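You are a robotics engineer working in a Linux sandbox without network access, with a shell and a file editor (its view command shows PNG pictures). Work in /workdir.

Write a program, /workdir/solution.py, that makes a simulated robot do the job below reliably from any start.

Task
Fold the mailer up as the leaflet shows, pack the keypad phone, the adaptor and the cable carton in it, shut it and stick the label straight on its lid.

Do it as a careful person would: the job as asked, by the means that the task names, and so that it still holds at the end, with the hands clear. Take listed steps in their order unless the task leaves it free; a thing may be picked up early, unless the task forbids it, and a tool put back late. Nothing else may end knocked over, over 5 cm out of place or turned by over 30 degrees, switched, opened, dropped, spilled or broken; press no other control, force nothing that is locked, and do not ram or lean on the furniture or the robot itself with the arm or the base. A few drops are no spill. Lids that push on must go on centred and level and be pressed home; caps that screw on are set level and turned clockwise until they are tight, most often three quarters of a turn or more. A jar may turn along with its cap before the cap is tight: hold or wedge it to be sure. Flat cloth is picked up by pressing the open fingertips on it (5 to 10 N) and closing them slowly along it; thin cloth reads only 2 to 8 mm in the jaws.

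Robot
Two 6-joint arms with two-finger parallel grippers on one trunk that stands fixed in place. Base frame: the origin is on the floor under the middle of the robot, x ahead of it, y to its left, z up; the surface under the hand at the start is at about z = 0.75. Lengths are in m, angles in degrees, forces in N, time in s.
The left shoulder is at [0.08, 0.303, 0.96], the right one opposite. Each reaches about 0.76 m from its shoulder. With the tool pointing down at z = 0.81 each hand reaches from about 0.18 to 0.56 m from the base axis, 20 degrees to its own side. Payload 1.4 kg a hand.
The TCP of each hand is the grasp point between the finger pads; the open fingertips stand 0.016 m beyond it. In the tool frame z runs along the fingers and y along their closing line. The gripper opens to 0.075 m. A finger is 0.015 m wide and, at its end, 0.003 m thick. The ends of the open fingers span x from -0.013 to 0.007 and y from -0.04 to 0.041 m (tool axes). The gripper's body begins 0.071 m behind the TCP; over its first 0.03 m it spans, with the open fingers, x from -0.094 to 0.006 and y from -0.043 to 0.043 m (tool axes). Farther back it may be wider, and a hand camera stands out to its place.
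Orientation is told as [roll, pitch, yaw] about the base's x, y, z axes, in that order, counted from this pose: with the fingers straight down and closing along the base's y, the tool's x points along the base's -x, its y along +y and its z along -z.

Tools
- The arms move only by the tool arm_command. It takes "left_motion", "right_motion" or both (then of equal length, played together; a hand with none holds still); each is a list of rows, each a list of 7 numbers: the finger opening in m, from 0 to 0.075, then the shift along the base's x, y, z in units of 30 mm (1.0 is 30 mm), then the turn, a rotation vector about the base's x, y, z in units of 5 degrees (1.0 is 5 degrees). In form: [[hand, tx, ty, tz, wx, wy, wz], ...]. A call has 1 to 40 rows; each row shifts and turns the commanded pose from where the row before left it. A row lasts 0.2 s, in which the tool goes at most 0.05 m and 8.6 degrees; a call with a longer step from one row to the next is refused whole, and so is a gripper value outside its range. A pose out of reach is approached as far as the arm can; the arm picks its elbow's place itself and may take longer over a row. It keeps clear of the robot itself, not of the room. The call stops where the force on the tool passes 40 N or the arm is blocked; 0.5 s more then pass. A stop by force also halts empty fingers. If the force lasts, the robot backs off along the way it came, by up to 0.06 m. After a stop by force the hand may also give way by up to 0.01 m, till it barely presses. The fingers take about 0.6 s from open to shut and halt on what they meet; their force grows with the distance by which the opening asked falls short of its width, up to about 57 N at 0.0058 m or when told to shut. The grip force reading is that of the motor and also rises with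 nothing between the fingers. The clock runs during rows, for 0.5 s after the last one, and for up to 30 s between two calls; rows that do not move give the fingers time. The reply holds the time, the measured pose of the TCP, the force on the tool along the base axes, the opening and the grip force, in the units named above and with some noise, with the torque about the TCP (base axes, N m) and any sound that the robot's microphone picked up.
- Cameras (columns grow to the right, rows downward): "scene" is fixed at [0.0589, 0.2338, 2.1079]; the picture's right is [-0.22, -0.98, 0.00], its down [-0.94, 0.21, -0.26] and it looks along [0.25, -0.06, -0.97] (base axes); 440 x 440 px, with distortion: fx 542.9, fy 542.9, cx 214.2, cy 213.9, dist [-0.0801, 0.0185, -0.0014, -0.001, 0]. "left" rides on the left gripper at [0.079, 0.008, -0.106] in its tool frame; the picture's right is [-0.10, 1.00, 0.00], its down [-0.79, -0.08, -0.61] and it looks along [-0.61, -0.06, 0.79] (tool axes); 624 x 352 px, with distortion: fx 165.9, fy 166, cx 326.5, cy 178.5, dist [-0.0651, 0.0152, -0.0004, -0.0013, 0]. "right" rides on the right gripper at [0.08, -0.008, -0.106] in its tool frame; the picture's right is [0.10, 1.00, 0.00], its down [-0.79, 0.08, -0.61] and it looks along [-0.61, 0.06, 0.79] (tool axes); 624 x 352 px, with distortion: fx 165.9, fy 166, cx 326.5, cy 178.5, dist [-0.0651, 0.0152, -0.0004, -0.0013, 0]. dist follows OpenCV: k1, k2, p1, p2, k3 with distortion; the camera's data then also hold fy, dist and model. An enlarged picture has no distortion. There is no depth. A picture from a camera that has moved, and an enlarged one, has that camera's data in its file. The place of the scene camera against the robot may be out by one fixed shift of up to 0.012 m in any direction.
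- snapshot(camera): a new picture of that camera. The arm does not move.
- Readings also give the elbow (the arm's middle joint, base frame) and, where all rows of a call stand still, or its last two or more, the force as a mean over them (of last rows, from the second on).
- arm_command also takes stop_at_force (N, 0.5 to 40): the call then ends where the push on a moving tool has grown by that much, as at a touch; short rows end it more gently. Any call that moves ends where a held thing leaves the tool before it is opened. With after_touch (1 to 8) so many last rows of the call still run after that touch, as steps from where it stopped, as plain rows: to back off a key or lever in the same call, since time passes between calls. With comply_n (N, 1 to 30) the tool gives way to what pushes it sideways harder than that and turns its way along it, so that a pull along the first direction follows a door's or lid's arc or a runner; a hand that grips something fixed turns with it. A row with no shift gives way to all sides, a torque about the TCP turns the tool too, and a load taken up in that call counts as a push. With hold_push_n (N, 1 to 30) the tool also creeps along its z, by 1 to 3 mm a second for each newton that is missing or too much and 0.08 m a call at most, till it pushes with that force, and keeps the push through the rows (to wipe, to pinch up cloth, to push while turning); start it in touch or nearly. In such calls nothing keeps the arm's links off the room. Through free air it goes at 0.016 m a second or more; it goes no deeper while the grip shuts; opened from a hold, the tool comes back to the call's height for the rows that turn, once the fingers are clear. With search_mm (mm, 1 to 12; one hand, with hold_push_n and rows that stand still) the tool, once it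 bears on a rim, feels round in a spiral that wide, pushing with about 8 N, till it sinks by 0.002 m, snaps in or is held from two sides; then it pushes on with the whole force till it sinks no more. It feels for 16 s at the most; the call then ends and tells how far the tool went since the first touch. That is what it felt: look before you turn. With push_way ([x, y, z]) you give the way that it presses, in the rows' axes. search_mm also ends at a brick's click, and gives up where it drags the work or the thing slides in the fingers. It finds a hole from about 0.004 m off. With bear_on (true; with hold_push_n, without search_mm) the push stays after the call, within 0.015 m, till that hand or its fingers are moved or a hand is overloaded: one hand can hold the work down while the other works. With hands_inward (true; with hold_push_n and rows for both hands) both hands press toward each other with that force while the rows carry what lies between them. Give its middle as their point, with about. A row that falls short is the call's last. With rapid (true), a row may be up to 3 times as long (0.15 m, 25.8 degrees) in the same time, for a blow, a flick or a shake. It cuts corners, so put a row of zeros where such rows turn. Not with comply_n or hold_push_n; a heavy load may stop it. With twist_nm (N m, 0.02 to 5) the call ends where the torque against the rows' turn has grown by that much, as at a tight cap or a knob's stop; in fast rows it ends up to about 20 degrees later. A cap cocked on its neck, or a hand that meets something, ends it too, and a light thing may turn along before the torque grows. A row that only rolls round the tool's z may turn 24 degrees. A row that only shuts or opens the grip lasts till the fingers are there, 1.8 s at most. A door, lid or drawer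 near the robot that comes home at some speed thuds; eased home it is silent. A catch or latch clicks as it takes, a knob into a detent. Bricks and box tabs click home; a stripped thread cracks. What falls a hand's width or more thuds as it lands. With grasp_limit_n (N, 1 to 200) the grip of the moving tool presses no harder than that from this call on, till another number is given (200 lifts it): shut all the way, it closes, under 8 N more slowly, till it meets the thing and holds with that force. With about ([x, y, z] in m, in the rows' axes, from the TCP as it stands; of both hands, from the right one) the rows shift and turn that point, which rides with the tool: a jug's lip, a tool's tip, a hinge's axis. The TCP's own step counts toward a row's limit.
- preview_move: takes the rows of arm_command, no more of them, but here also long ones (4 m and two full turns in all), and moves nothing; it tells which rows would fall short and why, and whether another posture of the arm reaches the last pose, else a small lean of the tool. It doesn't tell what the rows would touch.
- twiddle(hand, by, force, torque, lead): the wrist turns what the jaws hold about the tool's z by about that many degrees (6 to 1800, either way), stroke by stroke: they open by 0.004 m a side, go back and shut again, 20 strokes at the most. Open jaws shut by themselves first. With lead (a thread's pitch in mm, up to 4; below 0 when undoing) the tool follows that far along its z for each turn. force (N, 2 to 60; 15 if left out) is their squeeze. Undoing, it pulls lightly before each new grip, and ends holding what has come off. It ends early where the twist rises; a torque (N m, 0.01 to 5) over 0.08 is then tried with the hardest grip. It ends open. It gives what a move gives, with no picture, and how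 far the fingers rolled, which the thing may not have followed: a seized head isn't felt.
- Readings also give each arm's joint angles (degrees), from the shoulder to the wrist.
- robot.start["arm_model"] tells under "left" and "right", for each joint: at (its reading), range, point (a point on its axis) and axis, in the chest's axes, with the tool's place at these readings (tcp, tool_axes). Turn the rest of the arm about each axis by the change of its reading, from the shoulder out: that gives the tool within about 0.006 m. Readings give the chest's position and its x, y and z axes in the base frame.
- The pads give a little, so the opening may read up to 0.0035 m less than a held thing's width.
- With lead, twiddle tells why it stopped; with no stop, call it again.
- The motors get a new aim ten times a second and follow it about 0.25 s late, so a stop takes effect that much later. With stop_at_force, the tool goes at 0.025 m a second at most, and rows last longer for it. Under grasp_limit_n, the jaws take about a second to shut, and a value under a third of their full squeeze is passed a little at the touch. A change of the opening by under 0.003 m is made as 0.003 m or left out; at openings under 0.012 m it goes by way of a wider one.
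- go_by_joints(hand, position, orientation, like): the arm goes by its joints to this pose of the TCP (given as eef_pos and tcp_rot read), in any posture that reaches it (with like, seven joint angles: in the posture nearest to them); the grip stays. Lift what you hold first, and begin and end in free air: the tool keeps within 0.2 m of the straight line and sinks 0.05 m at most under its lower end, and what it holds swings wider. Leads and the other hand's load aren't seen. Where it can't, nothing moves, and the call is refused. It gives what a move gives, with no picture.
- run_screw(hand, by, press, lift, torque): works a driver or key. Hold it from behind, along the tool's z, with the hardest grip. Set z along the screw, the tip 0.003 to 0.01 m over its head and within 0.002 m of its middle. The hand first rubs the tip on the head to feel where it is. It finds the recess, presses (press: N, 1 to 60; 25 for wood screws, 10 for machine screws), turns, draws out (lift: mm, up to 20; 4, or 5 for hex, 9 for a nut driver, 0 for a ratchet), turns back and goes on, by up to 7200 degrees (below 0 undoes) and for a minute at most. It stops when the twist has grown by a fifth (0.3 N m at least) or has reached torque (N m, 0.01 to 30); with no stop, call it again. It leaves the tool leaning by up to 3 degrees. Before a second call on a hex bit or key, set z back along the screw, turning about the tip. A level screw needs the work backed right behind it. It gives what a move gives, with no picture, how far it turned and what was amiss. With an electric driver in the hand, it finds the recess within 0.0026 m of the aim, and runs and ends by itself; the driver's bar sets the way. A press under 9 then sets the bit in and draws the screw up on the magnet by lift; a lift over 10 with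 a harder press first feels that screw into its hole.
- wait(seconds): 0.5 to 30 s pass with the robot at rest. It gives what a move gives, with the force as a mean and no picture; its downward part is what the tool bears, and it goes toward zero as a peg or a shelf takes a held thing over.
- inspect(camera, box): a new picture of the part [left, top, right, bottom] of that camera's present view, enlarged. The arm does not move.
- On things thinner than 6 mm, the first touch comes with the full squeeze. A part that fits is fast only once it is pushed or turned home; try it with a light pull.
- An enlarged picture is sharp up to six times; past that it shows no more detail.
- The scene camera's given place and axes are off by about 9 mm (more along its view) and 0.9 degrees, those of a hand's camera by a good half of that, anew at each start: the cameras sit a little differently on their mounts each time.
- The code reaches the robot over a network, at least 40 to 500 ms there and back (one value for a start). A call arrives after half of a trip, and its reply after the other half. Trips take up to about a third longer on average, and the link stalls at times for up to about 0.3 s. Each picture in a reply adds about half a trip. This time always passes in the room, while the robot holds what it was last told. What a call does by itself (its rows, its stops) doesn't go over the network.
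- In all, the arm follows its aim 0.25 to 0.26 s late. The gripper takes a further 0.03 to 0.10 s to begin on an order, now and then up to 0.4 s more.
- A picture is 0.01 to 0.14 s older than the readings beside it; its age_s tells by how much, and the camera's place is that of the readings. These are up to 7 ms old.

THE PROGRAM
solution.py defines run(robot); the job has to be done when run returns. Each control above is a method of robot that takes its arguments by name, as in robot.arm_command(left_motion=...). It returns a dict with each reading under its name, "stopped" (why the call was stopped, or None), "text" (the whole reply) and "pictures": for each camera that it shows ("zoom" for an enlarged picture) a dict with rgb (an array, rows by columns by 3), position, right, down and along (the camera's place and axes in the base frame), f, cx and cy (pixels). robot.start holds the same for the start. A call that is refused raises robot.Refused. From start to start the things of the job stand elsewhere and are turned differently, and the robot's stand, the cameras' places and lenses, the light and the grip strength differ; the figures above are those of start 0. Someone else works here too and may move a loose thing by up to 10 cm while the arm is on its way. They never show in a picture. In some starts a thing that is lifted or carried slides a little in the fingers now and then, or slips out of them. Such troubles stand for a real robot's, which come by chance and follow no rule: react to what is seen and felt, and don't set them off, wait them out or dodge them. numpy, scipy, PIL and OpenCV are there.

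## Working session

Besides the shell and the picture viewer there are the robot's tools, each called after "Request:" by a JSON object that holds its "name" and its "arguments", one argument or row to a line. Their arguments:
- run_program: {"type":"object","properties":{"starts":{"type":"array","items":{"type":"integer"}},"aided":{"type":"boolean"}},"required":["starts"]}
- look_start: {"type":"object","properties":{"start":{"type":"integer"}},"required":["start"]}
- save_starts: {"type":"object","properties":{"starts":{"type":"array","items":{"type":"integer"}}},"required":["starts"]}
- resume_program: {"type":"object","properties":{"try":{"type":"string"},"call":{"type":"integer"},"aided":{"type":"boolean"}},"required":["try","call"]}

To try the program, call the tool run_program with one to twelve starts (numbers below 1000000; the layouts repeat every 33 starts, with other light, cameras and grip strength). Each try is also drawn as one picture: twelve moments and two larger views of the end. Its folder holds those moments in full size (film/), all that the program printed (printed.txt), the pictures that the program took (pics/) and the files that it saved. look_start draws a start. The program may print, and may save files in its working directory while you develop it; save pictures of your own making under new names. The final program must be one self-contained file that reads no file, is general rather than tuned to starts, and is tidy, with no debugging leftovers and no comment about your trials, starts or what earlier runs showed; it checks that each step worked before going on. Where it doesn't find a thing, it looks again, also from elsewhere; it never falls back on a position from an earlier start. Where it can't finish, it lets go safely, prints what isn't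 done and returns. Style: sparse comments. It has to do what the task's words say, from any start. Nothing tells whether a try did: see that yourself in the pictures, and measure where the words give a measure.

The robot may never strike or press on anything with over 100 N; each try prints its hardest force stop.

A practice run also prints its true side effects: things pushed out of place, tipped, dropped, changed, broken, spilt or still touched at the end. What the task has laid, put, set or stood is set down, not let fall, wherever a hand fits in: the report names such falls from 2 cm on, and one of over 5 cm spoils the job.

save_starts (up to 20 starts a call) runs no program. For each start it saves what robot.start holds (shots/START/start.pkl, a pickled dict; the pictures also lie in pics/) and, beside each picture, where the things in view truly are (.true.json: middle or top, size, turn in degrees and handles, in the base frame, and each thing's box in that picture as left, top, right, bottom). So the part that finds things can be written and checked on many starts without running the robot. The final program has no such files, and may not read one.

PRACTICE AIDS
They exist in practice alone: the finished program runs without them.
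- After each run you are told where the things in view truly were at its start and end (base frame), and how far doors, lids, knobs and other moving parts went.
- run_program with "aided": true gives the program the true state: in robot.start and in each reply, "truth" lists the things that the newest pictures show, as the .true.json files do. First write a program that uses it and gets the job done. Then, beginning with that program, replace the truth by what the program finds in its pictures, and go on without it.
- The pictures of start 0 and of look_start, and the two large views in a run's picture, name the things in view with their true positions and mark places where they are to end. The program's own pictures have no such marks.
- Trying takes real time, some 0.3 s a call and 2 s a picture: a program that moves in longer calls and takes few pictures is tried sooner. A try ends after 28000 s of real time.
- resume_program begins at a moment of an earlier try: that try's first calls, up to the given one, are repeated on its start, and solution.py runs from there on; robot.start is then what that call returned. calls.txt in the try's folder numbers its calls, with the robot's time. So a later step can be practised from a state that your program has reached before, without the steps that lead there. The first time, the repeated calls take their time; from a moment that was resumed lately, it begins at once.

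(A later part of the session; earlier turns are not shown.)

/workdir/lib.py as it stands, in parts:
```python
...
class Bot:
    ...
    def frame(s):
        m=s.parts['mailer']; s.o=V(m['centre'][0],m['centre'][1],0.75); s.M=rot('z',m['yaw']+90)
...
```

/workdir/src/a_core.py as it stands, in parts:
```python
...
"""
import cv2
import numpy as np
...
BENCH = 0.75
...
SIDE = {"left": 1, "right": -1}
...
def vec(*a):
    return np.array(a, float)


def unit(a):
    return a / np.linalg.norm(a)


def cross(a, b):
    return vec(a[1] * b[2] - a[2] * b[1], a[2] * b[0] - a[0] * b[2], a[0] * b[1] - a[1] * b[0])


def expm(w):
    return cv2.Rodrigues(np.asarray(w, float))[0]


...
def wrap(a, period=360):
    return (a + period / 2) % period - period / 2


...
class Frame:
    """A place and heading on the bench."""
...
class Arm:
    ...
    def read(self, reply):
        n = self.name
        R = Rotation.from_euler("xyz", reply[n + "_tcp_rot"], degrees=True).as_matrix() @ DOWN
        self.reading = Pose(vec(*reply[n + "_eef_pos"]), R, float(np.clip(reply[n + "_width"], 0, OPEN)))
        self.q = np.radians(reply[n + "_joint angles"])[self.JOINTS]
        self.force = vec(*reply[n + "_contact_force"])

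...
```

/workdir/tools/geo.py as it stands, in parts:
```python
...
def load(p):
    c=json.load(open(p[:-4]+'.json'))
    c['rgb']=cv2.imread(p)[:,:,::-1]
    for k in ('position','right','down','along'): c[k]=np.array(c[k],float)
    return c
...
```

```bash
cd /workdir; cat tools/calib.py; cat tools/calib2.py; cat tools/geo.py; cat tools/mont.py; cat lib.py
```

```text
import sys; sys.path.insert(0,'/workdir/tools'); sys.path.insert(0,'/workdir')
from geo import *
from lib import *
from scipy.optimize import least_squares
from scipy.ndimage import map_coordinates, gaussian_filter
half=[(-116.2,10.5),(-116.2,93),(-115,93),(-113.5,118),(-99.5,142),(-60,142),(-56.5,139),None,(-55.5,143),(-55.5,160),(-52,160),(-48.5,227.6),None,(-16,227.6),(16,227.6),None,(48.5,227.6),(52,160),(55.5,160),(55.5,143),None,(56.5,139),(60,142),(99.5,142),(113.5,118),(114.5,104),None,(126,103),(137,117),(151,130),(164,138.5),(196,138.5),(215,85.5),(221.5,85.5),(221.5,80),(260,80),(272,74),(278,57),(278,0)]
def samples(step=0.005):
    P=[];N=[]
    for a,b in zip(half,half[1:]):
        if a is None or b is None: continue
        a=np.array(a)/1e3;b=np.array(b)/1e3; L=np.linalg.norm(b-a)
        if L<0.008: continue
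        t=(b-a)/L; n=int(L/step)
        for s in (np.arange(n)+0.5)/n:
            p=a+(b-a)*s
            for m in (1,-1):
                P.append((p[0],m*p[1],0.003)); N.append((-t[1],m*t[0],0))
    return np.array(P),np.array(N)
SP,SN=samples()
def moved(c,x):
    d=dict(c); R=Rot.from_rotvec(x[3:]).as_matrix()
    piv=c['pivot']
    d['position']=piv+R@(c['position']-piv)+x[:3]
    for k in ('right','down','along'): d[k]=R@c[k]
    return d
def fit(c,o,M,draw=None):
    rgb=c['rgb'].astype(np.float32)
    P=SP@M.T+o; N=SN@M.T; T=np.cross([0,0,1],N)
    L=np.log(cv2.GaussianBlur(rgb,(0,0),0.8)+6)
    chroma=cv2.GaussianBlur(L[...,1]-L[...,0],(0,0),1.2)
    x=np.zeros(6); H,W=chroma.shape
    for it,rad in enumerate((22,16,12,8,5,3,3)):
        d=moved(c,x); q=project(d,P); t=project(d,P+T*1e-3)-q; n=project(d,P+N*1e-3)-q
        t/=np.linalg.norm(t,axis=1)[:,None]; m=np.c_[-t[:,1],t[:,0]]; m*=np.sign((m*n).sum(1))[:,None]
        Q=P-d['position']
        ok=(Q@d['along']>0.4*np.linalg.norm(Q,axis=1))&(q[:,0]>8)&(q[:,0]<W-8)&(q[:,1]>8)&(q[:,1]<H-8)
        s=np.arange(-rad-4,rad+4.1,0.5)
        g=q[:,None]+m[:,None]*s[:,None]
        smp=lambda im:map_coordinates(im,[g[...,1],g[...,0]],order=1,mode='nearest')
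        ch=smp(chroma); lu=smp(L[...,1]); red=smp(L[...,0]-L[...,2])
        k=6 if it<4 else 2
        stepf=lambda a,k:a[:,8-k:a.shape[1]-8-k]-a[:,8+k:a.shape[1]-8+k]
        sc=stepf(ch,6)+0.3*stepf(lu,4) if it<4 else stepf(lu,2)
        inside=red[:,:-16]; outside=red[:,16:]
        sc=np.where((inside>0.3)&(outside>0.35)&(stepf(ch,8)>0.05),sc,0)
        j=np.clip(sc.argmax(1),1,sc.shape[1]-2); r=np.arange(len(j))
        a,b,cc=sc[r,j-1],sc[r,j],sc[r,j+1]
        off=s[8+j]+0.5*np.clip(0.5*(a-cc)/np.minimum(a-2*b+cc,-1e-6),-1,1)
        ok&=b>0.1
        e=(q+m*off[:,None])[ok]; mm=m[ok]
        f=lambda x:np.r_[((project(moved(c,x),P[ok])-e)*mm).sum(1),x[:3]/0.02,x[3:]/0.1]
        res=least_squares(f,x,loss='cauchy',f_scale=max(0.4,rad/5),x_scale=[1,1,1,5,5,5]); x=res.x
    rr=res.fun[:-6]
    cov=np.linalg.inv(res.jac.T@res.jac)*0.4**2
    if draw is not None:
        im=c['rgb'][:,:,::-1].copy()
        for p in project(moved(c,x),P)[ok]: cv2.circle(im,(int(p[0]),int(p[1])),1,(0,0,255),-1)
        draw.append(im)
    return x,ok.sum(),np.median(abs(rr)),cov
if __name__=='__main__':
    for run in sys.argv[1:]:
        st,log=pickle.load(open(f'/workdir/runs/{run}/calib.pkl','rb')); out=[]; draw=[]
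        for h,r,c,m in log:
            p,R=pose(r,h); c['pivot']=p+R[:,2]*0.016
            o=V(*m['centre'][:2],0.75); M=rot('z',m['yaw']+90)
            x,n,med,cov=fit(c,o,M,draw)
            print(h[0],np.round(r[h+'_joint angles']).astype(int)[[0,1,3,4,5,6]],np.round(x[:3]*1e3,1),np.round(np.degrees(x[3:]),1),n,round(med,2))
            out.append((h,r,{k:v for k,v in c.items() if k!='rgb'},x,n,med,cov,o,M))
        pickle.dump((st['arm_model'],out),open(f'/workdir/runs/{run}/fit.pkl','wb'))
        ims=[draw[i] for i in (0,4,16,22,24,26)]
        cv2.imwrite('/workdir/view/a.png',np.vstack([np.hstack(ims[i:i+3]) for i in (0,3)]))
import sys; sys.path.insert(0,'/workdir/tools'); sys.path.insert(0,'/workdir')
from lib import *
from scipy.optimize import least_squares
def axes(m,q):
    R=np.eye(3); t=np.zeros(3); out=[]
    for i in (0,1,3,4,5,6):
        c=np.array(m['point'][i]); out.append((R@np.array(m['axis'][i]),R@c+t+[0,0,0.96]))
        Ri=rot(m['axis'][i],q[i]-m['at'][i]); t=t+R@(c-Ri@c); R=R@Ri
    return out
for run in sys.argv[1:]:
    am,out=pickle.load(open(f'/workdir/runs/{run}/fit.pkl','rb'))
    print(run,'fk err',np.max([np.linalg.norm(fk(am[h],r[h+'_joint angles'])[0]-r[h+'_eef_pos']) for h,r,*_ in out]))
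    for mode in ('joint','joint+sag','joint+sag+base'):
      for hand in ('right','left'):
        A=[];B=[];Wt=[]
        for h,r,c,x,n,med,cov,o,M in out:
            if h!=hand or med>0.4: continue
            p,R=pose(r,h); piv=c['pivot']; ax=axes(am[h],r[h+'_joint angles'])
            J=np.array([np.r_[np.cross(a,piv-pt),a] for a,pt in ax]).T
            C=np.c_[np.vstack([R,np.zeros((3,3))]),np.vstack([np.array([np.cross(a,piv-c['position']) for a in R.T]).T,R])]
            hc=p+R@V(-0.04,0,-0.1)
            masses=[(ax[1][1]/2+ax[2][1]/2,1.2,1),(ax[2][1]/2+ax[3][1]/2,1.0,2),(ax[4][1],0.8,3),(hc,0.7,5)]
            tau=np.array([sum(np.cross(cm-pt,[0,0,-9.8*ms])@a for cm,ms,k in masses if k>=j) for j,(a,pt) in enumerate(ax)])
            cols=[J,C]
            if 'sag' in mode: cols.append((J*tau)[:,1:5])
            Bm=np.c_[np.vstack([np.eye(3),np.zeros((3,3))]),np.r_[np.cross([0,0,1],piv-o),0,0,1]]
            if 'base' in mode: cols.append(Bm)
            A.append(np.hstack(cols));B.append(x)
        A=np.array(A);B=np.array(B)
        w=np.array([1/0.7e-3]*3+[1/0.0025]*3)
        sig=[0.03]*6+[0.004]*3+[0.007]*3+([0.02]*4 if 'sag' in mode else [])+([0.003]*3+[0.007] if 'base' in mode else [])
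        s=np.linalg.lstsq(np.vstack([(A*w[:,None]).reshape(-1,A.shape[2]),np.diag(1/np.array(sig))]),np.r_[(B*w).ravel(),np.zeros(len(sig))],rcond=None)[0]
        res=B-A@s
        np.set_printoptions(precision=2)
        print(mode,hand,'q',np.degrees(s[:6]),'cam',s[6:9]*1e3,np.degrees(s[9:12]),'rest',s[12:]*1e3,'rms',res[:,:3].std(0)*1e3,np.degrees(res[:,3:].std(0)))
import numpy as np, cv2, json, glob
def load(p):
    c=json.load(open(p[:-4]+'.json'))
    c['rgb']=cv2.imread(p)[:,:,::-1]
    for k in ('position','right','down','along'): c[k]=np.array(c[k],float)
    return c
def project(c,P):
    P=np.asarray(P,float)-c['position']
    z=P@c['along']; x=P@c['right']/z; y=P@c['down']/z
    if c.get('dist') is not None:
        k1,k2,p1,p2,k3=c['dist']; r=x*x+y*y; s=1+k1*r+k2*r*r+k3*r**3
        x,y=x*s+2*p1*x*y+p2*(r+2*x*x),y*s+p1*(r+2*y*y)+2*p2*x*y
    return np.stack([c['f']*x+c['cx'],c.get('fy',c['f'])*y+c['cy']],-1)
def ortho(c,o,ang,ur,vr,res,z):
    # image: up = +u (ahead), left = +v
    u=np.arange(ur[1],ur[0],-res); v=np.arange(vr[1],vr[0],-res)
    U,V=np.meshgrid(u,v,indexing='ij')
    ca,sa=np.cos(ang),np.sin(ang)
    P=np.stack([o[0]+U*ca-V*sa,o[1]+U*sa+V*ca,0*U+z],-1)
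    q=project(c,P).astype(np.float32)
    im=cv2.remap(np.ascontiguousarray(c['rgb']),q[...,0],q[...,1],cv2.INTER_CUBIC)
    h,w=c['rgb'].shape[:2]
    return im,(q[...,0]>1)&(q[...,0]<w-2)&(q[...,1]>1)&(q[...,1]<h-2)
import sys,cv2,glob,numpy as np
# mont.py run pattern cols size [i0 i1]
run=sorted(glob.glob('/workdir/runs/*'))[-1] if sys.argv[1]=='-' else glob.glob('/workdir/runs/%03d_*'%int(sys.argv[1]))[0]
fs=sorted(f for p in sys.argv[2].split(',') for f in glob.glob(run+('/pics/*%s*.png'%p if not p.startswith('/') else p)))
cols=int(sys.argv[3]); W=int(sys.argv[4])
if len(sys.argv)>5: fs=fs[int(sys.argv[5]):int(sys.argv[6])]
ims=[]
for f in fs:
    im=cv2.imread(f); h,w=im.shape[:2]
    im=cv2.resize(im,(W,int(W*h/w)),interpolation=cv2.INTER_AREA if W<w else cv2.INTER_CUBIC)
    cv2.putText(im,f.split('/')[-1][:-4],(4,14),0,0.5,(0,255,255),1); ims.append(im)
rows=[]
for i in range(0,len(ims),cols):
    a=ims[i:i+cols]; H=max(x.shape[0] for x in a)
    a=[np.pad(x,((0,H-x.shape[0]),(0,0),(0,0))) for x in a]
    a+=[np.zeros((H,W,3),np.uint8)]*(cols-len(a)); rows.append(np.hstack(a))
cv2.imwrite('/workdir/view/a.png',np.vstack(rows)); print(run,len(fs))
import numpy as np, cv2, json, pickle
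from scipy.spatial.transform import Rotation as Rot
np.set_printoptions(precision=4,suppress=True,linewidth=200)
R0=np.diag([-1.,1,-1])
def rpy(r,p,y): return Rot.from_euler('xyz',[r,p,y],degrees=True).as_matrix()@R0
def rot(ax,a): 
    ax={'x':[1,0,0],'y':[0,1,0],'z':[0,0,1]}[ax] if isinstance(ax,str) else ax
    return Rot.from_rotvec(np.array(ax,float)/np.linalg.norm(ax)*a,degrees=True).as_matrix()
def pose(r,h): return np.array(r[h+'_eef_pos']),rpy(*r[h+'_tcp_rot'])
def V(*a): return np.array(a,float)
def fk(m,q):
    R=np.eye(3); t=np.zeros(3)
    for i in (0,1,3,4,5,6):
        Ri=rot(m['axis'][i],q[i]-m['at'][i]); c=np.array(m['point'][i])
        t=t+R@(c-Ri@c); R=R@Ri
    return R@np.array(m['tcp'])+t+[0,0,0.96],R@np.array(m['tool_axes']).T
class Bot:
    def __init__(s,robot,cmd=None):
        s.robot=robot; s.r=robot.start; s.parts={}
        s.cmd={h:list(pose(s.r,h)) for h in ('left','right')}
        s.w={h:min(0.075,max(0,s.r[h+'_width'])) for h in s.cmd}
        s.note(s.r); s.n=0
    def note(s,r):
        for t in r.get('truth') or []: s.parts[t['name']]=t
        s.seen=[t['name'] for t in r.get('truth') or []]
    def frame(s):
        m=s.parts['mailer']; s.o=V(m['centre'][0],m['centre'][1],0.75); s.M=rot('z',m['yaw']+90)
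    def tip(s,h,off=(0,0,0.016)):
        p,R=pose(s.r,h); return s.M.T@(p+R@V(*off)-s.o)
    def move(s,v=0.02,a=6.,n=None,opt={},**goal):
        # goal: hand=(p,R,w) in base frame, or list of them
        goal={h:(g if isinstance(g,list) else [g]) for h,g in goal.items()}
        out={h:[] for h in goal}
        for k in range(max(len(g) for g in goal.values())):
            st={}
            for h,g in goal.items():
                p,R,w=g[min(k,len(g)-1)]
                p=s.cmd[h][0] if p is None else p; R=s.cmd[h][1] if R is None else R; w=s.w[h] if w is None else w
                st[h]=(p-s.cmd[h][0],Rot.from_matrix(R@s.cmd[h][1].T).as_rotvec(degrees=True),w)
                s.cmd[h]=[p,R]; s.w[h]=w
            m=n or max(max(1,int(np.ceil(np.linalg.norm(d)/v)),int(np.ceil(np.linalg.norm(rv)/a))) for d,rv,w in st.values())
            for h,(d,rv,w) in st.items(): out[h]+=[[w,*(d/m/0.03),*(rv/m/5)]]*m
        N=len(next(iter(out.values())))
        for i in range(0,N,40):
            s.r=s.robot.arm_command(**{h+'_motion':x[i:i+40] for h,x in out.items()},**opt); s.n+=1
            s.note(s.r)
            if s.r['stopped']:
                print('STOP',s.r['stopped'][:110])
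                for h in goal: s.cmd[h]=list(pose(s.r,h))
                break
        extra=[l for l in s.r['text'].split('\n') if not l.startswith(('clock','left','right','chest'))]
        if extra and not s.r['stopped']: print('  >>',' | '.join(extra)[:300])
    def P(s,tip,R,w=None,off=(0,0,0.016)):
        # pose with the tool point off at tip (mailer frame)
        R=s.M@R
        return (s.o+s.M@V(*tip)-R@V(*off),R,w)
    def fix(s,h,g,n=2,mask=(1,1,1)):
        for i in range(n):
            e=(g[0]-pose(s.r,h)[0])*mask
            if np.linalg.norm(e)<0.0012: break
            s.move(**{h:(s.cmd[h][0]+e,None,None)})
    def by(s,h,d,w=None,**k):
        s.move(**{h:(s.cmd[h][0]+s.M@V(*d),None,w)},**k)
    def state(s,tag='',h='right',off=(0,0,0.016),names=None):
        m=s.parts['mailer']
        ang=' '.join('%s=%.0f'%(''.join(x[0] for x in n.split()[1:]),s.parts[n]['now']) for n in sorted(s.seen) if 'now' in s.parts[n] and abs(s.parts[n]['now'])>0.6)
        print('%d %s tip'%(s.n,tag),np.round(s.tip(h,off)*1000).astype(int),'F',np.round(s.M.T@s.r[h+'_contact_force']).astype(int),'w%.0f'%(s.r[h+'_width']*1000),'m',np.round(s.M.T@(m['centre']-s.o)*1000).astype(int),m['yaw'],m['tilt'],ang)
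    def zoom(s,c=(0,0,0.03),half=0.16):
        cam=s.scene
        P=s.o+s.M@V(*c)-cam['position']; z=P@cam['along']
        x=cam['f']*(P@cam['right'])/z+cam['cx'];y=cam['f']*(P@cam['down'])/z+cam['cy']; d=half*cam['f']/z
        r=s.robot.inspect(camera='scene',box=[int(max(0,x-d)),int(max(0,y-d)),int(min(439,x+d)),int(min(439,y+d))]); s.note(r); s.n+=1
    def snap(s,c):
        r=s.robot.snapshot(camera=c); s.note(r); s.n+=1
        return r['pictures'][c]
```

View /workdir/start0/pics/000_scene.png

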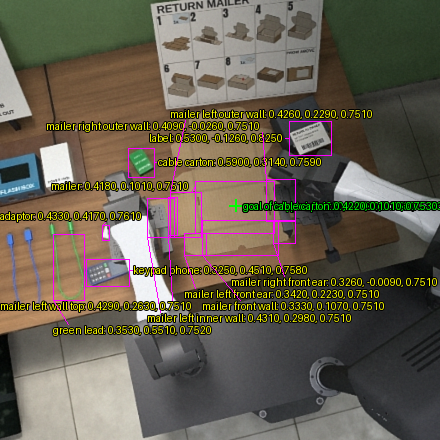

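View /workdir/view/a.png

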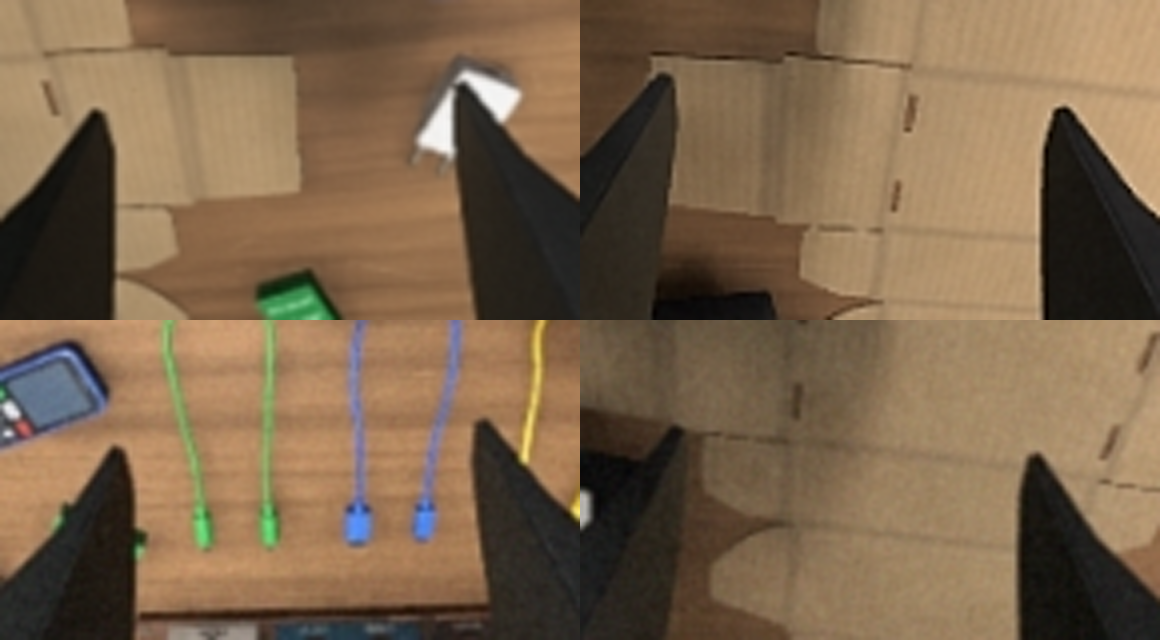

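```bash
cd /workdir; ls view runs shots/0 shots/0/pics; cat shots/0/pics/*scene.true.json | head -c 5000; cat tools/tips.py
```

```text
runs:
003_start3
004_start16
005_start16
006_start16
007_start16
008_start13
009_start22
010_start22
011_start22
012_start22
013_start22
014_start22
015_start13
015_start22

shots/0:
pics
start.pkl

shots/0/pics:
000_left.json
000_left.png
000_left.true.json
000_right.json
000_right.png
000_right.true.json
000_scene.json
000_scene.png
000_scene.true.json

view:
a.png
b.png
c22.txt
m0.png
m1.png
m2.png
{"time_s": 0.0, "things": [{"name": "mailer", "centre": [0.418, 0.101, 0.751], "size": [0.191, 0.108, 0.003], "yaw": -94.0, "tilt": 0, "foot_top_z": [0.75, 0.753], "box": [195, 181, 274, 233]}, {"name": "keypad phone", "centre": [0.325, 0.451, 0.758], "size": [0.047, 0.108, 0.017], "yaw": -173.0, "tilt": 0, "foot_top_z": [0.75, 0.767], "box": [86, 259, 129, 286]}, {"name": "mailer inside", "top": [0.422, 0.101, 0.753], "size": [0.147, 0.081], "yaw": -94.0}, {"name": "adaptor", "centre": [0.433, 0.417, 0.761], "size": [0.038, 0.072, 0.023], "yaw": -119.0, "tilt": 0, "foot_top_z": [0.75, 0.773], "box": [102, 225, 109, 240]}, {"name": "cable carton", "centre": [0.59, 0.314, 0.759], "size": [0.042, 0.064, 0.018], "yaw": 108.0, "tilt": 0, "foot_top_z": [0.75, 0.768], "box": [128, 148, 154, 177]}, {"name": "label", "centre": [0.53, -0.126, 0.825], "size": [0.09, 0.064, 0.0], "yaw": -81.0, "tilt": 0, "foot_top_z": [0.825, 0.826], "box": [289, 121, 331, 155]}, {"name": "mailer right front ear", "centre": [0.326, -0.009, 0.751], "handles": [[0.329, -0.027, 0.751]], "moves": "turns", "axis": [-1.0, 0.07, 0.0], "pivot": [0.326, 0.015, 0.751], "now": -0.0, "shut_open": [90.0, 0.0], "box": [273, 220, 295, 243]}, {"name": "mailer left front ear", "centre":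 [0.342, 0.223, 0.751], "handles": [[0.347, 0.241, 0.751]], "moves": "turns", "axis": [1.0, -0.07, 0.0], "pivot": [0.338, 0.199, 0.751], "now": -0.0, "shut_open": [90.0, 0.0], "box": [184, 233, 206, 255]}, {"name": "mailer right outer wall", "centre": [0.409, -0.026, 0.751], "moves": "turns", "axis": [-1.0, 0.07, 0.0], "pivot": [0.411, 0.006, 0.751], "now": -0.0, "shut_open": [90.0, 0.0], "box": [266, 179, 295, 221]}, {"name": "mailer front wall", "centre": [0.333, 0.107, 0.751], "moves": "turns", "axis": [0.07, 1.0, 0.0], "pivot": [0.364, 0.105, 0.751], "now": 0.0, "shut_open": [90.0, 0.0], "box": [202, 220, 278, 255]}, {"name": "mailer right wall top", "centre": [0.407, -0.061, 0.751], "moves": "turns", "axis": [-1.0, 0.07, 0.0], "pivot": [0.407, -0.057, 0.751], "now": 0.0, "shut_open": [90.0, 0.0]}, {"name": "mailer left inner wall", "centre": [0.431, 0.298, 0.751], "handles": [[0.432, 0.321, 0.751]], "moves": "turns", "axis": [1.0, -0.07, 0.0], "pivot": [0.429, 0.267, 0.751], "now": 0.0, "shut_open": [90.0, 0.0], "box": [147, 198, 174, 237]}, {"name": "mailer right inner wall", "centre": [0.405, -0.095, 0.751], "handles": [[0.403, -0.118, 0.751]], "moves": "turns", "axis": [-1.0, 0.07, 0.0], "pivot": [0.407, -0.064, 0.751], "now": 0.0, "shut_open": [90.0, 0.0]}, {"name": "mailer left wall top", "centre": [0.429, 0.263, 0.751], "moves": "turns", "axis": [1.0, -0.07, 0.0], "pivot": [0.428, 0.26, 0.751], "now": 0.0, "shut_open": [90.0, 0.0], "box": [168, 197, 177, 235]}, {"name": "mailer left outer wall", "centre": [0.426, 0.229, 0.751], "moves": "turns", "axis": [1.0, -0.07, 0.0], "pivot": [0.424, 0.197, 0.751], "now": -0.0, "shut_open": [90.0, 0.0], "box": [170, 192, 201, 237]}, {"name": "green lead", "centre": [0.353, 0.551, 0.752], "corners": [[0.441, 0.575, 0.756],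 [0.284, 0.572, 0.752], [0.284, 0.536, 0.752], [0.441, 0.527, 0.756]], "top_z": 0.756, "box": [53, 234, 84, 300]}]}import pickle,cv2,numpy as np
ims=[]
for i in (0,1,6,15):
    s=pickle.load(open(f'/workdir/shots/{i}/start.pkl','rb'))
    ims.append(np.hstack([cv2.resize(s['pictures'][h]['rgb'][135:215,255:400,::-1],None,fx=4,fy=4,interpolation=cv2.INTER_CUBIC) for h in ('left','right')]))
    print([(s['pictures'][h]['f'],s['pictures'][h]['cx'],s['pictures'][h]['cy'],s['pictures'][h]['rgb'].shape) for h in ('left','right','scene')])
cv2.imwrite('/workdir/view/a.png',np.vstack(ims[:2]))
import json
for i in range(33):
    s=pickle.load(open(f'/workdir/shots/{i}/start.pkl','rb')); c=s['pictures']['scene']
    d={}
    for k in ['scene','left','right']:
        for t in json.load(open(f'/workdir/shots/{i}/pics/000_{k}.true.json'))['things']: d[t['name']]=t
    print(i,np.round(c['position'],2),c['f'],d.get('green lead',{}).get('centre'),s['left_eef_pos'],s['right_eef_pos'])
```

```bash
cd /workdir; cat > tools/layouts.py <<'E'
import json,numpy as np
def truth(i):
    d={}
    for k in ['scene','left','right']:
        for t in json.load(open(f'/workdir/shots/{i}/pics/000_{k}.true.json'))['things']: d[t['name']]=t
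    return d
if __name__=='__main__':
  for i in range(33):
    d=truth(i)
    f=lambda n,o=0:('%4d %4d %4d'%(d[n]['centre'][0]*1000,d[n]['centre'][1]*1000,(d[n].get('yaw',0)+o+180)%360-180)) if n in d else ' '*14
    print('%2d'%i,'M',f('mailer',90),'| L',f('label',90),'| P',f('keypad phone'),'| A',f('adaptor'),'| C',f('cable carton'),'|',f('green lead')[:9])
E
python3 tools/layouts.py; python3 - <<'E'
import pickle
s=pickle.load(open('/workdir/shots/0/start.pkl','rb'))
print([k for k in s]); print({k:v for k,v in s['pictures']['left'].items() if k!='rgb'}); print(s['arm_model']['right'])
E
cat runs/013_start22/pics/*zoom*.json | head -c 900
```

```text
 0 M  418  101   -4 | L  530 -126    9 | P  325  451 -173 | A  433  417 -119 | C  590  314  108 |  353  551
 1 M  401  -30   -1 | L  472 -260   -7 | P  352  323   20 | A  521  245   39 | C  472  347  -30 |  353  451
 2 M  483  -68 -122 | L  469 -414   11 | P  381  135  111 | A  494  232  131 | C  721   96  -59 |          
 3 M  424  -12    0 | L  509 -290  -27 | P  419  319  101 | A  715  196 -148 | C  555  261  -12 |  403  401
 4 M  406 -109  106 | L  437 -281  -12 | P  240  252  155 | A  479  223   14 | C  356  300  -62 |  303  401
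 5 M  326   66  -17 | L  403 -262   -4 | P  229  319   -3 | A  342  374    0 | C  524  248   -1 |          
 6 M  380   25   16 | L  520 -287   -7 | P  426  333  113 | A  656  244 -109 | C  539  268 -123 |          
 7 M  422  122    4 | L  393 -222    5 | P  379  410 -145 | A  545  344  160 | C  557  441  120 |          
 8 M  446   42  -21 | L  545 -300  -26 | P  412  260  -65 | A  633  246  156 | C  726  126 -166 |          
 9 M  355    6  -17 | L  388 -309    7 | P  426  337 -146 | A  557  267 -132 | C  535  173  105 |          
10 M  433  -86  -29 | L  393 -408   -8 | P  331  172  -11 | A  514  205    3 | C  417  198   -5 |  403  351
11 M  465  104  -87 | L  390 -315    0 | P  408  281  -75 | A  623  292  116 | C  514  367   28 |          
12 M  413  -57   24 | L  416 -358   -8 | P  390  271   77 | A  556  208  147 | C  632  230   -3 |  403  401
13 M  361   28    4 | L  492 -286   21 | P  355  357  131 | A  561  262   79 | C  627  171  -80 |  353  451
14 M  368  135    5 | L  484 -156    7 | P  323  420  140 | A  550  330 -119 | C  453  349  -92 |  353  551
15 M  405  136  -25 | L  543 -134    5 | P  384  422   -8 | A  667  326   76 | C  484  441  -55 |          
16 M  442   10    4 | L  554 -224  -12 | P  434  315  -68 | A  695  184  -19 | C  554  240  -63 |  403  451
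17 M  538   35 -180 | L  621 -251   -3 | P  413  391   21 | A  431  252  166 | C  592  378 -127 |  453  501
18 M  447  -67  -28 | L  453 -413   10 | P  410  228   28 | A  658   92 -123 | C  624  189   80 |  403  351
19 M  472 -176   80 | L  479 -389   -5 | P  287  127  -12 | A  593  194   18 | C  402  261   30 |  353  351
20 M  461   42   -8 | L  602 -214   20 | P  453  373  -63 | A  601  234  -79 | C  655  341  -84 |  453  501
21 M  406  -85    5 | L  473 -350   -1 | P  426  214 -145 | A  548  128   93 | C  543  213  162 |  353  351
22 M  383   -5   -6 | L  544 -313  -16 | P  407  303  165 | A  557  204  -84 | C  680  129  166 |          
23 M  336  -52   -2 | L  433 -259  -12 | P  297  299  175 | A  487  351  -39 | C  589  182   52 |          
24 M  380   88  -11 | L  447 -204    4 | P  560  334   96 | A  666  331  162 | C  405  424  166 |          
25 M  360  -57    4 | L  451 -356    0 | P  534  164    2 | A  302  255  130 | C  413  299  108 |          
26 M  287   -6    3 | L  428 -308   18 | P  449  282  -29 | A  546  200  151 | C  654  294  137 |  303  451
27 M  356  -66   15 | L  368 -361    2 | P  287  312  -78 | A  402  307   34 | C  453  196  -79 |          
28 M  466   89  -10 | L  536 -263   32 | P  377  296  161 | A  508  393 -114 | C  630  278  123 |          
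29 M  355   38   14 | L  448 -258   23 | P  309  375   64 | A  488  308   -2 | C  636  315  -92 |          
30 M  390    9  -12 | L  522 -275  -22 | P  403  298   41 | A  518  315  -96 | C  575  164  -20 |  403  401
31 M  327    4   -5 | L  410 -224    4 | P  343  395  -69 | A  455  396   20 | C  515  300  102 |          
32 M  434   85   11 | L  558 -219   39 | P  374  376  110 | A  508  472 -110 | C  573  357   13 |  403  551
['stopped', 'text', 'clock', 'left_eef_pos', 'left_tcp_rot', 'left_contact_force', 'left_torque', 'left_width', 'left_grasp_force', 'left_joint angles', 'left_elbow', 'right_eef_pos', 'right_tcp_rot', 'right_contact_force', 'right_torque', 'right_width', 'right_grasp_force', 'right_joint angles', 'right_elbow', 'chest position', 'chest axes', 'pictures', 'arm_model']
{'position': array([0.2127, 0.3448, 1.0712]), 'right': array([0.1061, 0.9943, 0.0072]), 'down': array([ 0.7866, -0.0884,  0.6111]), 'along': array([ 0.6083, -0.0592, -0.7915]), 'f': 165.9, 'cx': 326.5, 'cy': 178.5, 'fy': 166.0, 'dist': array([-0.0651,  0.0152, -0.0004, -0.0013,  0.    ]), 'model': 'radial', 'age_s': 0.11}
{'at': [47.77, 24.23, 0.0, 78.25, 77.14, 89.41, 47.49], 'range': [[-148.0, 173.0], [-88.0, 118.0], [0.0, 0.0], [2.0, 175.0], [-88.0, 88.0], [2.0, 178.0], [-118.0, 118.0]], 'point': [[0.06, -0.3, -0.0409], [0.0734, -0.2852, 0.0], [0.0734, -0.2852, 0.0], [0.1463, -0.2049, 0.2407], [0.3157, -0.0182, 0.2463], [0.3426, 0.0114, 0.1726], [0.316, -0.0174, 0.1371]], 'axis': [[0.0, 0.0, 1.0], [-0.7405, 0.6721, 0.0], [0.0, 0.0, 0.0], [-0.7405, 0.6721, 0.0], [-0.7405, 0.6721, 0.0], [-0.6721, -0.7405, -0.0066], [-0.0032, 0.0118, -0.9999]], 'slides': [False, False, False, False, False, False, False], 'tcp': [0.2716, -0.0161, 0.0062], 'tool_axes': [[-1.0, -0.005, 0.0031], [-0.005,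 0.9999, 0.0118], [-0.0032, 0.0118, -0.9999]]}cat: 'runs/013_start22/pics/*zoom*.json': No such file or directory
```

```bash
cd /workdir; cat > src/b_see.py <<'E'


class View:
    """A picture and the camera that took it."""

    def __init__(self, picture):
        self.rgb = np.asarray(picture["rgb"])
        self.o = vec(*picture["position"])
        axes = np.column_stack([picture[k] for k in ("right", "down", "along")])
        self.R = Rotation.from_matrix(axes).as_matrix()
        self.f = vec(picture["f"], picture.get("fy", picture["f"]))
        self.c = vec(picture["cx"], picture["cy"])
        self.dist = np.zeros(5) if picture.get("dist") is None else vec(*picture["dist"])
        self.size = vec(*self.rgb.shape[1::-1])
        self.log = np.log(cv2.GaussianBlur(self.rgb.astype(np.float32), (0, 0), 0.8) + 6)
        self.hue = cv2.GaussianBlur(self.log[..., [1, 0]] - self.log[..., [0, 2]], (0, 0), 1.0)

    def moved(self, x, pivot):
        view, turn = copy.copy(self), expm(x[3:])
        view.o, view.R = pivot + turn @ (self.o - pivot) + x[:3], turn @ self.R
        return view

    def project(self, P):
        Q = (P - self.o) @ self.R
        n = np.clip(Q[..., :2] / np.maximum(Q[..., 2:], 1e-3), -4, 4)
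        x, y = n[..., 0], n[..., 1]
        k1, k2, p1, p2, _ = self.dist
        r = x * x + y * y
        s = 1 + k1 * r + k2 * r * r
        return np.stack([x * s + 2 * p1 * x * y + p2 * (r + 2 * x * x),
                         y * s + p1 * (r + 2 * y * y) + 2 * p2 * x * y], -1) * self.f + self.c

    def rays(self, px):
        n = ((np.asarray(px, float) - self.c) / self.f).reshape(-1, 1, 2)
        n = cv2.undistortPoints(n, np.eye(3), self.dist)[:, 0]
        return np.c_[n, np.ones(len(n))] @ self.R.T

    def lift(self, px, z):
        d = self.rays(px)
        return self.o + d * (z - self.o[2]) / d[:, 2:]

    def shows(self, px, margin=0):
        return ((px > margin) & (px < self.size - 1 - margin)).all(-1)

    def sample(self, image, px):
        px = px.astype(np.float32)
        return cv2.remap(image, px[..., 0], px[..., 1], cv2.INTER_LINEAR, borderMode=cv2.BORDER_REPLICATE)


def mirrored(half):
    return half + [(u, -v) for u, v in half[::-1]]


def blank_panels():
    """Each panel's parent, the way it reaches out from its crease, and its outline in mm."""
    panels = {
        "floor": (None, (0, 0), mirrored([(-54, 95.7), (54, 95.7)])),
        "front": ("floor", (-1, 0), mirrored([(-106, 2), (-109, 8), (-116.2, 10.5), (-116.2, 92.2), (-54, 92.2)])),
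        "back": ("floor", (1, 0), mirrored([(54, 92.2), (117, 92.2)])),
        "lid": ("back", (1, 0), mirrored([(117, 84.5), (221.5, 84.5)])),
        "tuck": ("lid", (1, 0), mirrored([(221.5, 80), (260, 80), (272, 74), (278, 57)])),
    }
    ear = [(56.5, 92.2), (56.5, 139), (60, 142), (99.5, 142), (113.5, 118), (115, 92.2)]
    sides = {
        "front ear": ("front", [(-u, v) for u, v in ear[::-1]]),
        "back ear": ("back", ear),
        "outer": ("floor", [(-55.5, 95.7), (-55.5, 158.8), (55.5, 158.8), (55.5, 95.7)]),
        "top": ("outer", [(-52, 158.8), (-52, 165.6), (52, 165.6), (52, 158.8)]),
        "inner": ("top", [(-52, 165.6), (-48.5, 227.6), (48.5, 227.6), (52, 165.6)]),
        "wing": ("lid", [(120, 84.5), (126, 103), (137, 117), (151, 130), (164, 138.5), (196, 138.5), (215, 84.5)]),
    }
    for hand, s in SIDE.items():
        for name, (parent, outline) in sides.items():
            parent = f"{hand} {parent}" if parent in sides else parent
            panels[f"{hand} {name}"] = (parent, (0, s), [(u, s * v) for u, v in outline[::s]])
    return panels


class Mailer:
    """Where the mailer lies and how far each crease is folded."""

    PANELS = blank_panels()
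    CARD = 0.003

    def __init__(self, frame, folds=None):
        self.frame = frame
        self.folds = dict.fromkeys(self.PANELS, 0.0) | (folds or {})

    def varied(self, x, names=()):
        f = self.frame
        folds = {n: self.folds[n] + np.degrees(a) for n, a in zip(names, x[3:])}
        return Mailer(Frame(f.o[0] + x[0], f.o[1] + x[1], f.yaw + np.degrees(x[2])), self.folds | folds)

    @classmethod
    def outline(cls, name):
        flat = np.array(cls.PANELS[name][2]) / 1000
        return np.c_[flat, np.full(len(flat), cls.CARD / 2)]

    def placements(self):
        """For each panel, the turn and shift that take it from the flat blank to its place."""
        placed = {None: (self.frame.R, self.frame.o)}
        for name, (parent, way, _) in self.PANELS.items():
            R, t = placed[parent]
            if self.folds[name]:
                way = vec(*way, 0)
                crease = way * (self.outline(name) @ way).min() + (0, 0, self.CARD / 2)
                turn = expm(cross(way, (0, 0, 1)) * np.radians(self.folds[name]))
                R, t = R @ turn, t + R @ (crease - turn @ crease)
            placed[name] = R, t
        del placed[None]
        return placed

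    def polygons(self):
        return {name: self.outline(name) @ R.T + t for name, (R, t) in self.placements().items()}

    def silhouette(self, view):
        mask = np.zeros(view.rgb.shape[:2], np.uint8)
        for corners in self.polygons().values():
            ring = np.concatenate([np.linspace(a, b, 4, False) for a, b in zip(corners, np.roll(corners, -1, 0))])
            cv2.fillPoly(mask, [np.round(view.project(ring) * 8).astype(np.int32)], 1, shift=3)
        return mask


def rim_samples(spacing=0.005):
    """Points along the edges of all panels, each with its edge's direction and its panel's number."""
    rows = []
    for k, name in enumerate(Mailer.PANELS):
        corners = Mailer.outline(name)
        for a, b in zip(corners, np.roll(corners, -1, 0)):
            n = int(np.linalg.norm(b - a) / spacing)
            rows += [np.r_[a + (b - a) * (i + 0.5) / n, unit(b - a), k] for i in range(n) if n > 1]
    rows = np.array(rows)
    return rows[:, :3], rows[:, 3:6], rows[:, 6].astype(int)


RIM, RIM_WAY, RIM_PANEL = rim_samples()


def rim(mailer, eye):
    """The edge samples on the faces turned to the eye, their directions and the ways out of the card."""
    R, t = (np.array(a)[RIM_PANEL] for a in zip(*mailer.placements().values()))
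    P, way, normal = np.einsum("nij,nj->ni", R, RIM) + t, np.einsum("nij,nj->ni", R, RIM_WAY), R[:, :, 2]
    facing = np.sign(((eye - P) * normal).sum(1))[:, None]
    return P + facing * normal * Mailer.CARD / 2, way, np.cross(normal, way)


def find_edges(view, mailer, reach):
    """Where, within reach pixels of the model's outline, the picture turns from card to bench."""
    P, way, out = rim(mailer, view.o)
    px = view.project(P)
    along = view.project(P + 1e-3 * way) - px
    normal = along[:, ::-1] * (-1, 1) / np.linalg.norm(along, axis=1)[:, None]
    normal *= np.sign((normal * (view.project(P + 1e-3 * out) - px)).sum(1))[:, None]
    ray = P - view.o
    use = view.shows(px, 8) & (ray @ view.R[:, 2] > 0.4 * np.linalg.norm(ray, axis=1))
    beyond = px[:, None] + normal[:, None] * vec(2.5, 4, 6)[:, None]
    use &= ~view.sample(mailer.silhouette(view), beyond).any(1)
    s = np.arange(-reach - 4, reach + 4.1, 0.5)
    line = px[:, None] + normal[:, None] * s[:, None]
    hue, light = view.sample(view.hue, line), view.sample(view.log, line)[..., 1]

    def drop(a, k):
        return a[:, 8 - k:len(s) - 8 - k] - a[:, 8 + k:len(s) - 8 + k]

    score = drop(hue[..., 0], 6) + 0.3 * drop(light, 4) if reach > 5 else drop(light, 2)
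    score *= (hue[:, :-16, 1] > 0.25) & (hue[:, 16:, 1] > 0.35) & (drop(hue[..., 0], 8) > 0.05)
    j, i = np.clip(score.argmax(1), 1, score.shape[1] - 2), np.arange(len(P))
    a, b, c = score[i, j - 1], score[i, j], score[i, j + 1]
    offset = s[8 + j] + 0.5 * np.clip(0.5 * (a - c) / np.minimum(a - 2 * b + c, -1e-6), -1, 1)
    found = use & (b > 0.1)
    return found, (px + normal * offset[:, None])[found], normal[found], use.sum()


def fit_outline(vary, spread, reaches):
    """Fits the unknowns of vary(x) -> (views, mailer) to the outline seen in the pictures.

    Gives them, their covariance and the share of the outline that was found where it should be.
    """
    x = np.zeros(len(spread))
    for reach in reaches:
        views, mailer = vary(x)
        edges = [find_edges(view, mailer, reach) for view in views]

        def misses(x):
            views, mailer = vary(x)
            return np.concatenate([((view.project(rim(mailer, view.o)[0][found]) - px) * normal).sum(1)
                                   for view, (found, px, normal, _) in zip(views, edges)])

        miss, scale = misses(x), max(0.5, reach / 5)
        J = np.column_stack([(misses(x + d) - miss) / 1e-5 for d in 1e-5 * np.eye(len(x))])
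        step = np.zeros(len(x))
        for _ in range(12):
            weight = 1 / (scale ** 2 + (miss + J @ step) ** 2)
            information = (J.T * weight) @ J / 4 + np.diag(spread ** -2.0)
            step = -np.linalg.solve(information, (J.T * weight) @ miss / 4 + x / spread ** 2)
        x = x + step
    share = (abs(miss + J @ step) < 1).sum() / max(1, sum(e[3] for e in edges))
    return x, np.linalg.inv(information), share


def search_blank(view, cell=0.004):
    """Matches the flat blank, at every place and heading, against the card's colour on the bench."""
    x, y = np.meshgrid(np.arange(-0.1, 1.0, cell), np.arange(-0.6, 0.6, cell), indexing="ij")
    px = view.project(np.dstack([x, y, np.full_like(x, BENCH)]))
    hue = view.sample(view.hue, px)
    warm = view.shows(px) & (hue[..., 1] > 0.3) & (hue[..., 0] < -0.05)
    middle = warm & (abs(x - 0.5) < 0.25) & (abs(y) < 0.45)
    split = np.percentile(hue[middle, 0], [35, 90]).mean()
    card = np.where(warm, np.clip((hue[..., 0] - split) / 0.05, -1, 1), 0).astype(np.float32)
    n, best = int(0.31 / cell), (-np.inf,)
    for yaw in range(-180, 180, 4):
        shape = np.zeros((2 * n + 1, 2 * n + 1), np.uint8)
        for corners in Mailer(Frame(0, 0, yaw)).polygons().values():
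            cv2.fillPoly(shape, [np.round((corners[:, 1::-1] / cell + n) * 8).astype(np.int32)], 1, shift=3)
        pattern = 2.0 * shape - cv2.dilate(shape, np.ones((11, 11), np.uint8))
        score = cv2.matchTemplate(card, pattern.astype(np.float32), cv2.TM_CCORR) / abs(pattern).sum()
        i, j = np.unravel_index(score.argmax(), score.shape)
        best = max(best, (score[i, j], x[i + n, 0], y[0, j + n], yaw))
    return best[0], Mailer(Frame(*best[1:]))
E
sed -i 's/^import cv2$/import copy\n\nimport cv2/' src/a_core.py
cat > tools/t_blank.py <<'E'
import sys,pickle,time; sys.path.insert(0,'/workdir/tools')
from layouts import truth
exec(open('/workdir/src/a_core.py').read()+open('/workdir/src/b_see.py').read())
for i in range(33):
    s=pickle.load(open(f'/workdir/shots/{i}/start.pkl','rb')); t=truth(i)['mailer']
    v=View(s['pictures']['scene']); t0=time.time()
    sc,m=search_blank(v); t1=time.time()
    x,cov,sh=fit_outline(lambda x:([v],m.varied(x)),vec(.02,.02,.1),(6,4,3,3)); m2=m.varied(x)
    P=np.concatenate([m2.frame.out(np.c_[np.random.uniform(-.05,.2,300),np.random.uniform(-.08,.08,300),np.zeros(300)])])
    h=np.median(v.sample(v.hue,v.project(P)[None])[0],0)
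    Q=m2.frame.out(np.c_[np.random.uniform(.13,.27,300),np.random.choice([-1,1],300)*np.random.uniform(.15,.2,300),np.zeros(300)])
    b=np.median(v.sample(v.hue,v.project(Q)[None])[0],0)
    print(i,'%.2f %.2f'%(sc,sh),np.round((m2.frame.o[:2]-t['centre'][:2])*1000),'%.1f'%wrap(m2.frame.yaw-t['yaw']-90),'%.2f %.2f'%(t1-t0,time.time()-t1),np.round(h,2),np.round(b,2))
E
python3 tools/t_blank.py
```

```text
0 0.67 0.61 [ 2. -1.] 0.7 0.42 0.04 [-0.15  0.42] [-0.15  0.35]
1 0.68 0.47 [-13.   4.] -0.2 0.40 0.04 [-0.19  0.48] [-0.29  0.62]
2 0.63 0.60 [20.  8.] 0.0 0.40 0.04 [-0.22  0.59] [-0.1   0.25]
3 0.88 0.99 [ 9. -4.] 0.9 0.40 0.04 [-0.19  0.52] [-0.31  0.68]
4 0.60 0.76 [0. 6.] 0.4 0.41 0.04 [-0.17  0.46] [-0.28  0.58]
5 0.55 0.68 [-6. -1.] -0.4 0.41 0.04 [-0.12  0.3 ] [-0.32  0.7 ]
6 0.55 0.59 [34.  3.] 0.7 0.40 0.04 [-0.15  0.41] [-0.26  0.55]
7 0.63 0.66 [-12.  -2.] 0.8 0.41 0.04 [-0.17  0.46] [-0.29  0.62]
8 0.26 0.06 [-250. -351.] -155.6 0.40 0.04 [-0.06  0.18] [-0.07  0.16]
9 0.55 0.56 [-27.  -5.] -0.4 0.41 0.04 [-0.15  0.51] [-0.27  0.66]
10 0.79 0.89 [ 5. 14.] -0.4 0.41 0.04 [-0.21  0.59] [-0.32  0.72]
11 0.67 0.78 [-12.  34.] -0.0 0.39 0.04 [-0.14  0.44] [-0.26  0.63]
12 0.61 0.62 [-0. 14.] -0.0 0.40 0.04 [-0.2   0.57] [-0.31  0.74]
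13 0.80 0.70 [-29. -17.] 1.1 0.40 0.04 [-0.17  0.5 ] [-0.28  0.63]
14 0.66 0.49 [9. 0.] 0.1 0.41 0.04 [-0.18  0.5 ] [-0.29  0.63]
15 0.64 0.61 [-17. -21.] -0.6 0.34 0.03 [-0.19  0.55] [-0.3   0.67]
16 0.75 0.81 [-0. -5.] -0.5 0.29 0.02 [-0.17  0.49] [-0.28  0.62]
17 0.78 0.42 [-20.  21.] 0.2 0.28 0.03 [-0.14  0.41] [-0.04  0.17]
18 0.64 0.75 [ 5. 23.] -1.3 0.38 0.04 [-0.2  0.5] [-0.29  0.62]
19 0.77 0.81 [10. -2.] -0.6 0.39 0.04 [-0.15  0.41] [-0.26  0.55]
20 0.84 0.76 [11. -7.] -0.3 0.39 0.04 [-0.15  0.46] [-0.25  0.61]
21 0.62 0.67 [ 8. 20.] -0.2 0.38 0.03 [-0.22  0.63] [-0.33  0.78]
22 0.54 0.52 [-2.  3.] 0.1 0.38 0.04 [-0.17  0.47] [-0.29  0.64]
23 0.50 0.62 [-13.   0.] 0.3 0.38 0.04 [-0.01  0.05] [-0.27  0.57]
24 0.48 0.40 [ -2. -11.] -0.1 0.38 0.04 [-0.14  0.49] [-0.24  0.63]
25 0.45 0.72 [-19.   8.] 0.1 0.38 0.04 [-0.04  0.1 ] [-0.29  0.65]
26 0.65 0.34 [-12. -12.] -0.7 0.39 0.04 [-0.21  0.58] [-0.31  0.71]
27 0.53 0.56 [-5. -7.] 0.2 0.38 0.04 [-0.14  0.42] [-0.26  0.59]
28 0.75 0.88 [17. 21.] -0.2 0.39 0.03 [-0.19  0.56] [-0.3   0.69]
29 0.57 0.59 [-7. -7.] -0.6 0.28 0.02 [-0.21  0.56] [-0.33  0.71]
30 0.54 0.54 [9. 7.] 1.0 0.28 0.02 [-0.21  0.54] [-0.32  0.68]
31 0.57 0.61 [-0. -3.] 0.9 0.38 0.04 [-0.11  0.35] [-0.2  0.5]
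32 0.80 0.89 [-2. -4.] 0.3 0.38 0.04 [-0.2   0.51] [-0.31  0.67]
```

```bash
cd /workdir; cat exp.py; python3 - <<'E'
import sys; sys.path.insert(0,'tools')
from layouts import truth
print({tuple(truth(i)['mailer']['foot_top_z']) for i in range(33)}, {tuple(truth(i)['label']['foot_top_z']) for i in range(33) if 'label' in truth(i)})
for n in ('mailer','keypad phone','adaptor','cable carton','label'): print(n,{tuple(truth(i)[n]['size']) for i in range(33) if n in truth(i)})
E
ls runs/015_start22 runs/015_start22/pics | head -20; head -5 runs/015_start22/calls.txt | cut -c1-300; ls pics | head
```

```text
def run(robot):
    b=Bot(robot); b.frame(); b.scene=robot.start['pictures']['scene']
    rng=np.random.default_rng(1); log=[]
    for h,o,sg in (('right','left',-1),('left','right',1)):
        b.move(**{o:(V(0.25,-sg*0.42,0.95),R0,0.075)},v=0.04)
        gs=[]
        for i in range(16):
            tip=(rng.uniform(-0.1,0.03),sg*rng.uniform(-0.02,0.2),rng.uniform(0.03,0.1))
            R=rot('y',rng.uniform(-35,5))@rot('x',-sg*rng.uniform(-5,40))@rot('z',-sg*rng.uniform(-30,90))@R0
            gs.append(b.P(tip,R,0.075))
        g=b.P((-0.02,sg*0.1,0.05),R0,0.075)
        for d in ((0,0.03,0),(0,-0.03,0),(0.03,0,0),(-0.03,0,0),(0,0,0.03),(0,0,-0.02)):
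            gs.append([(g[0]+d,g[1],g[2]),g])
        for g in gs:
            b.move(**{h:g},v=0.03)
            pic=b.snap(h)
            log.append((h,{k:v for k,v in b.r.items() if k not in('pictures','text','truth')},pic,b.parts['mailer']))
    pickle.dump((robot.start,log),open('calib.pkl','wb'))
{(0.75, 0.753)} {(0.825, 0.826)}
mailer {(0.191, 0.108, 0.003)}
keypad phone {(0.047, 0.108, 0.017)}
adaptor {(0.038, 0.072, 0.023)}
cable carton {(0.042, 0.064, 0.018)}
label {(0.09, 0.064, 0.0)}
runs/015_start22:
calib.pkl
calls.txt
film
film.png
fit.pkl
pics
printed.txt
solution.py

runs/015_start22/pics:
000_left.json
000_left.png
000_right.json
000_right.png
000_scene.json
000_scene.png
003_right.json
003_right.png
006_right.json
1 2.1 s arm_command
2 4.3 s arm_command
3 4.5 s snapshot
4 7.1 s arm_command
5 7.3 s snapshot
```

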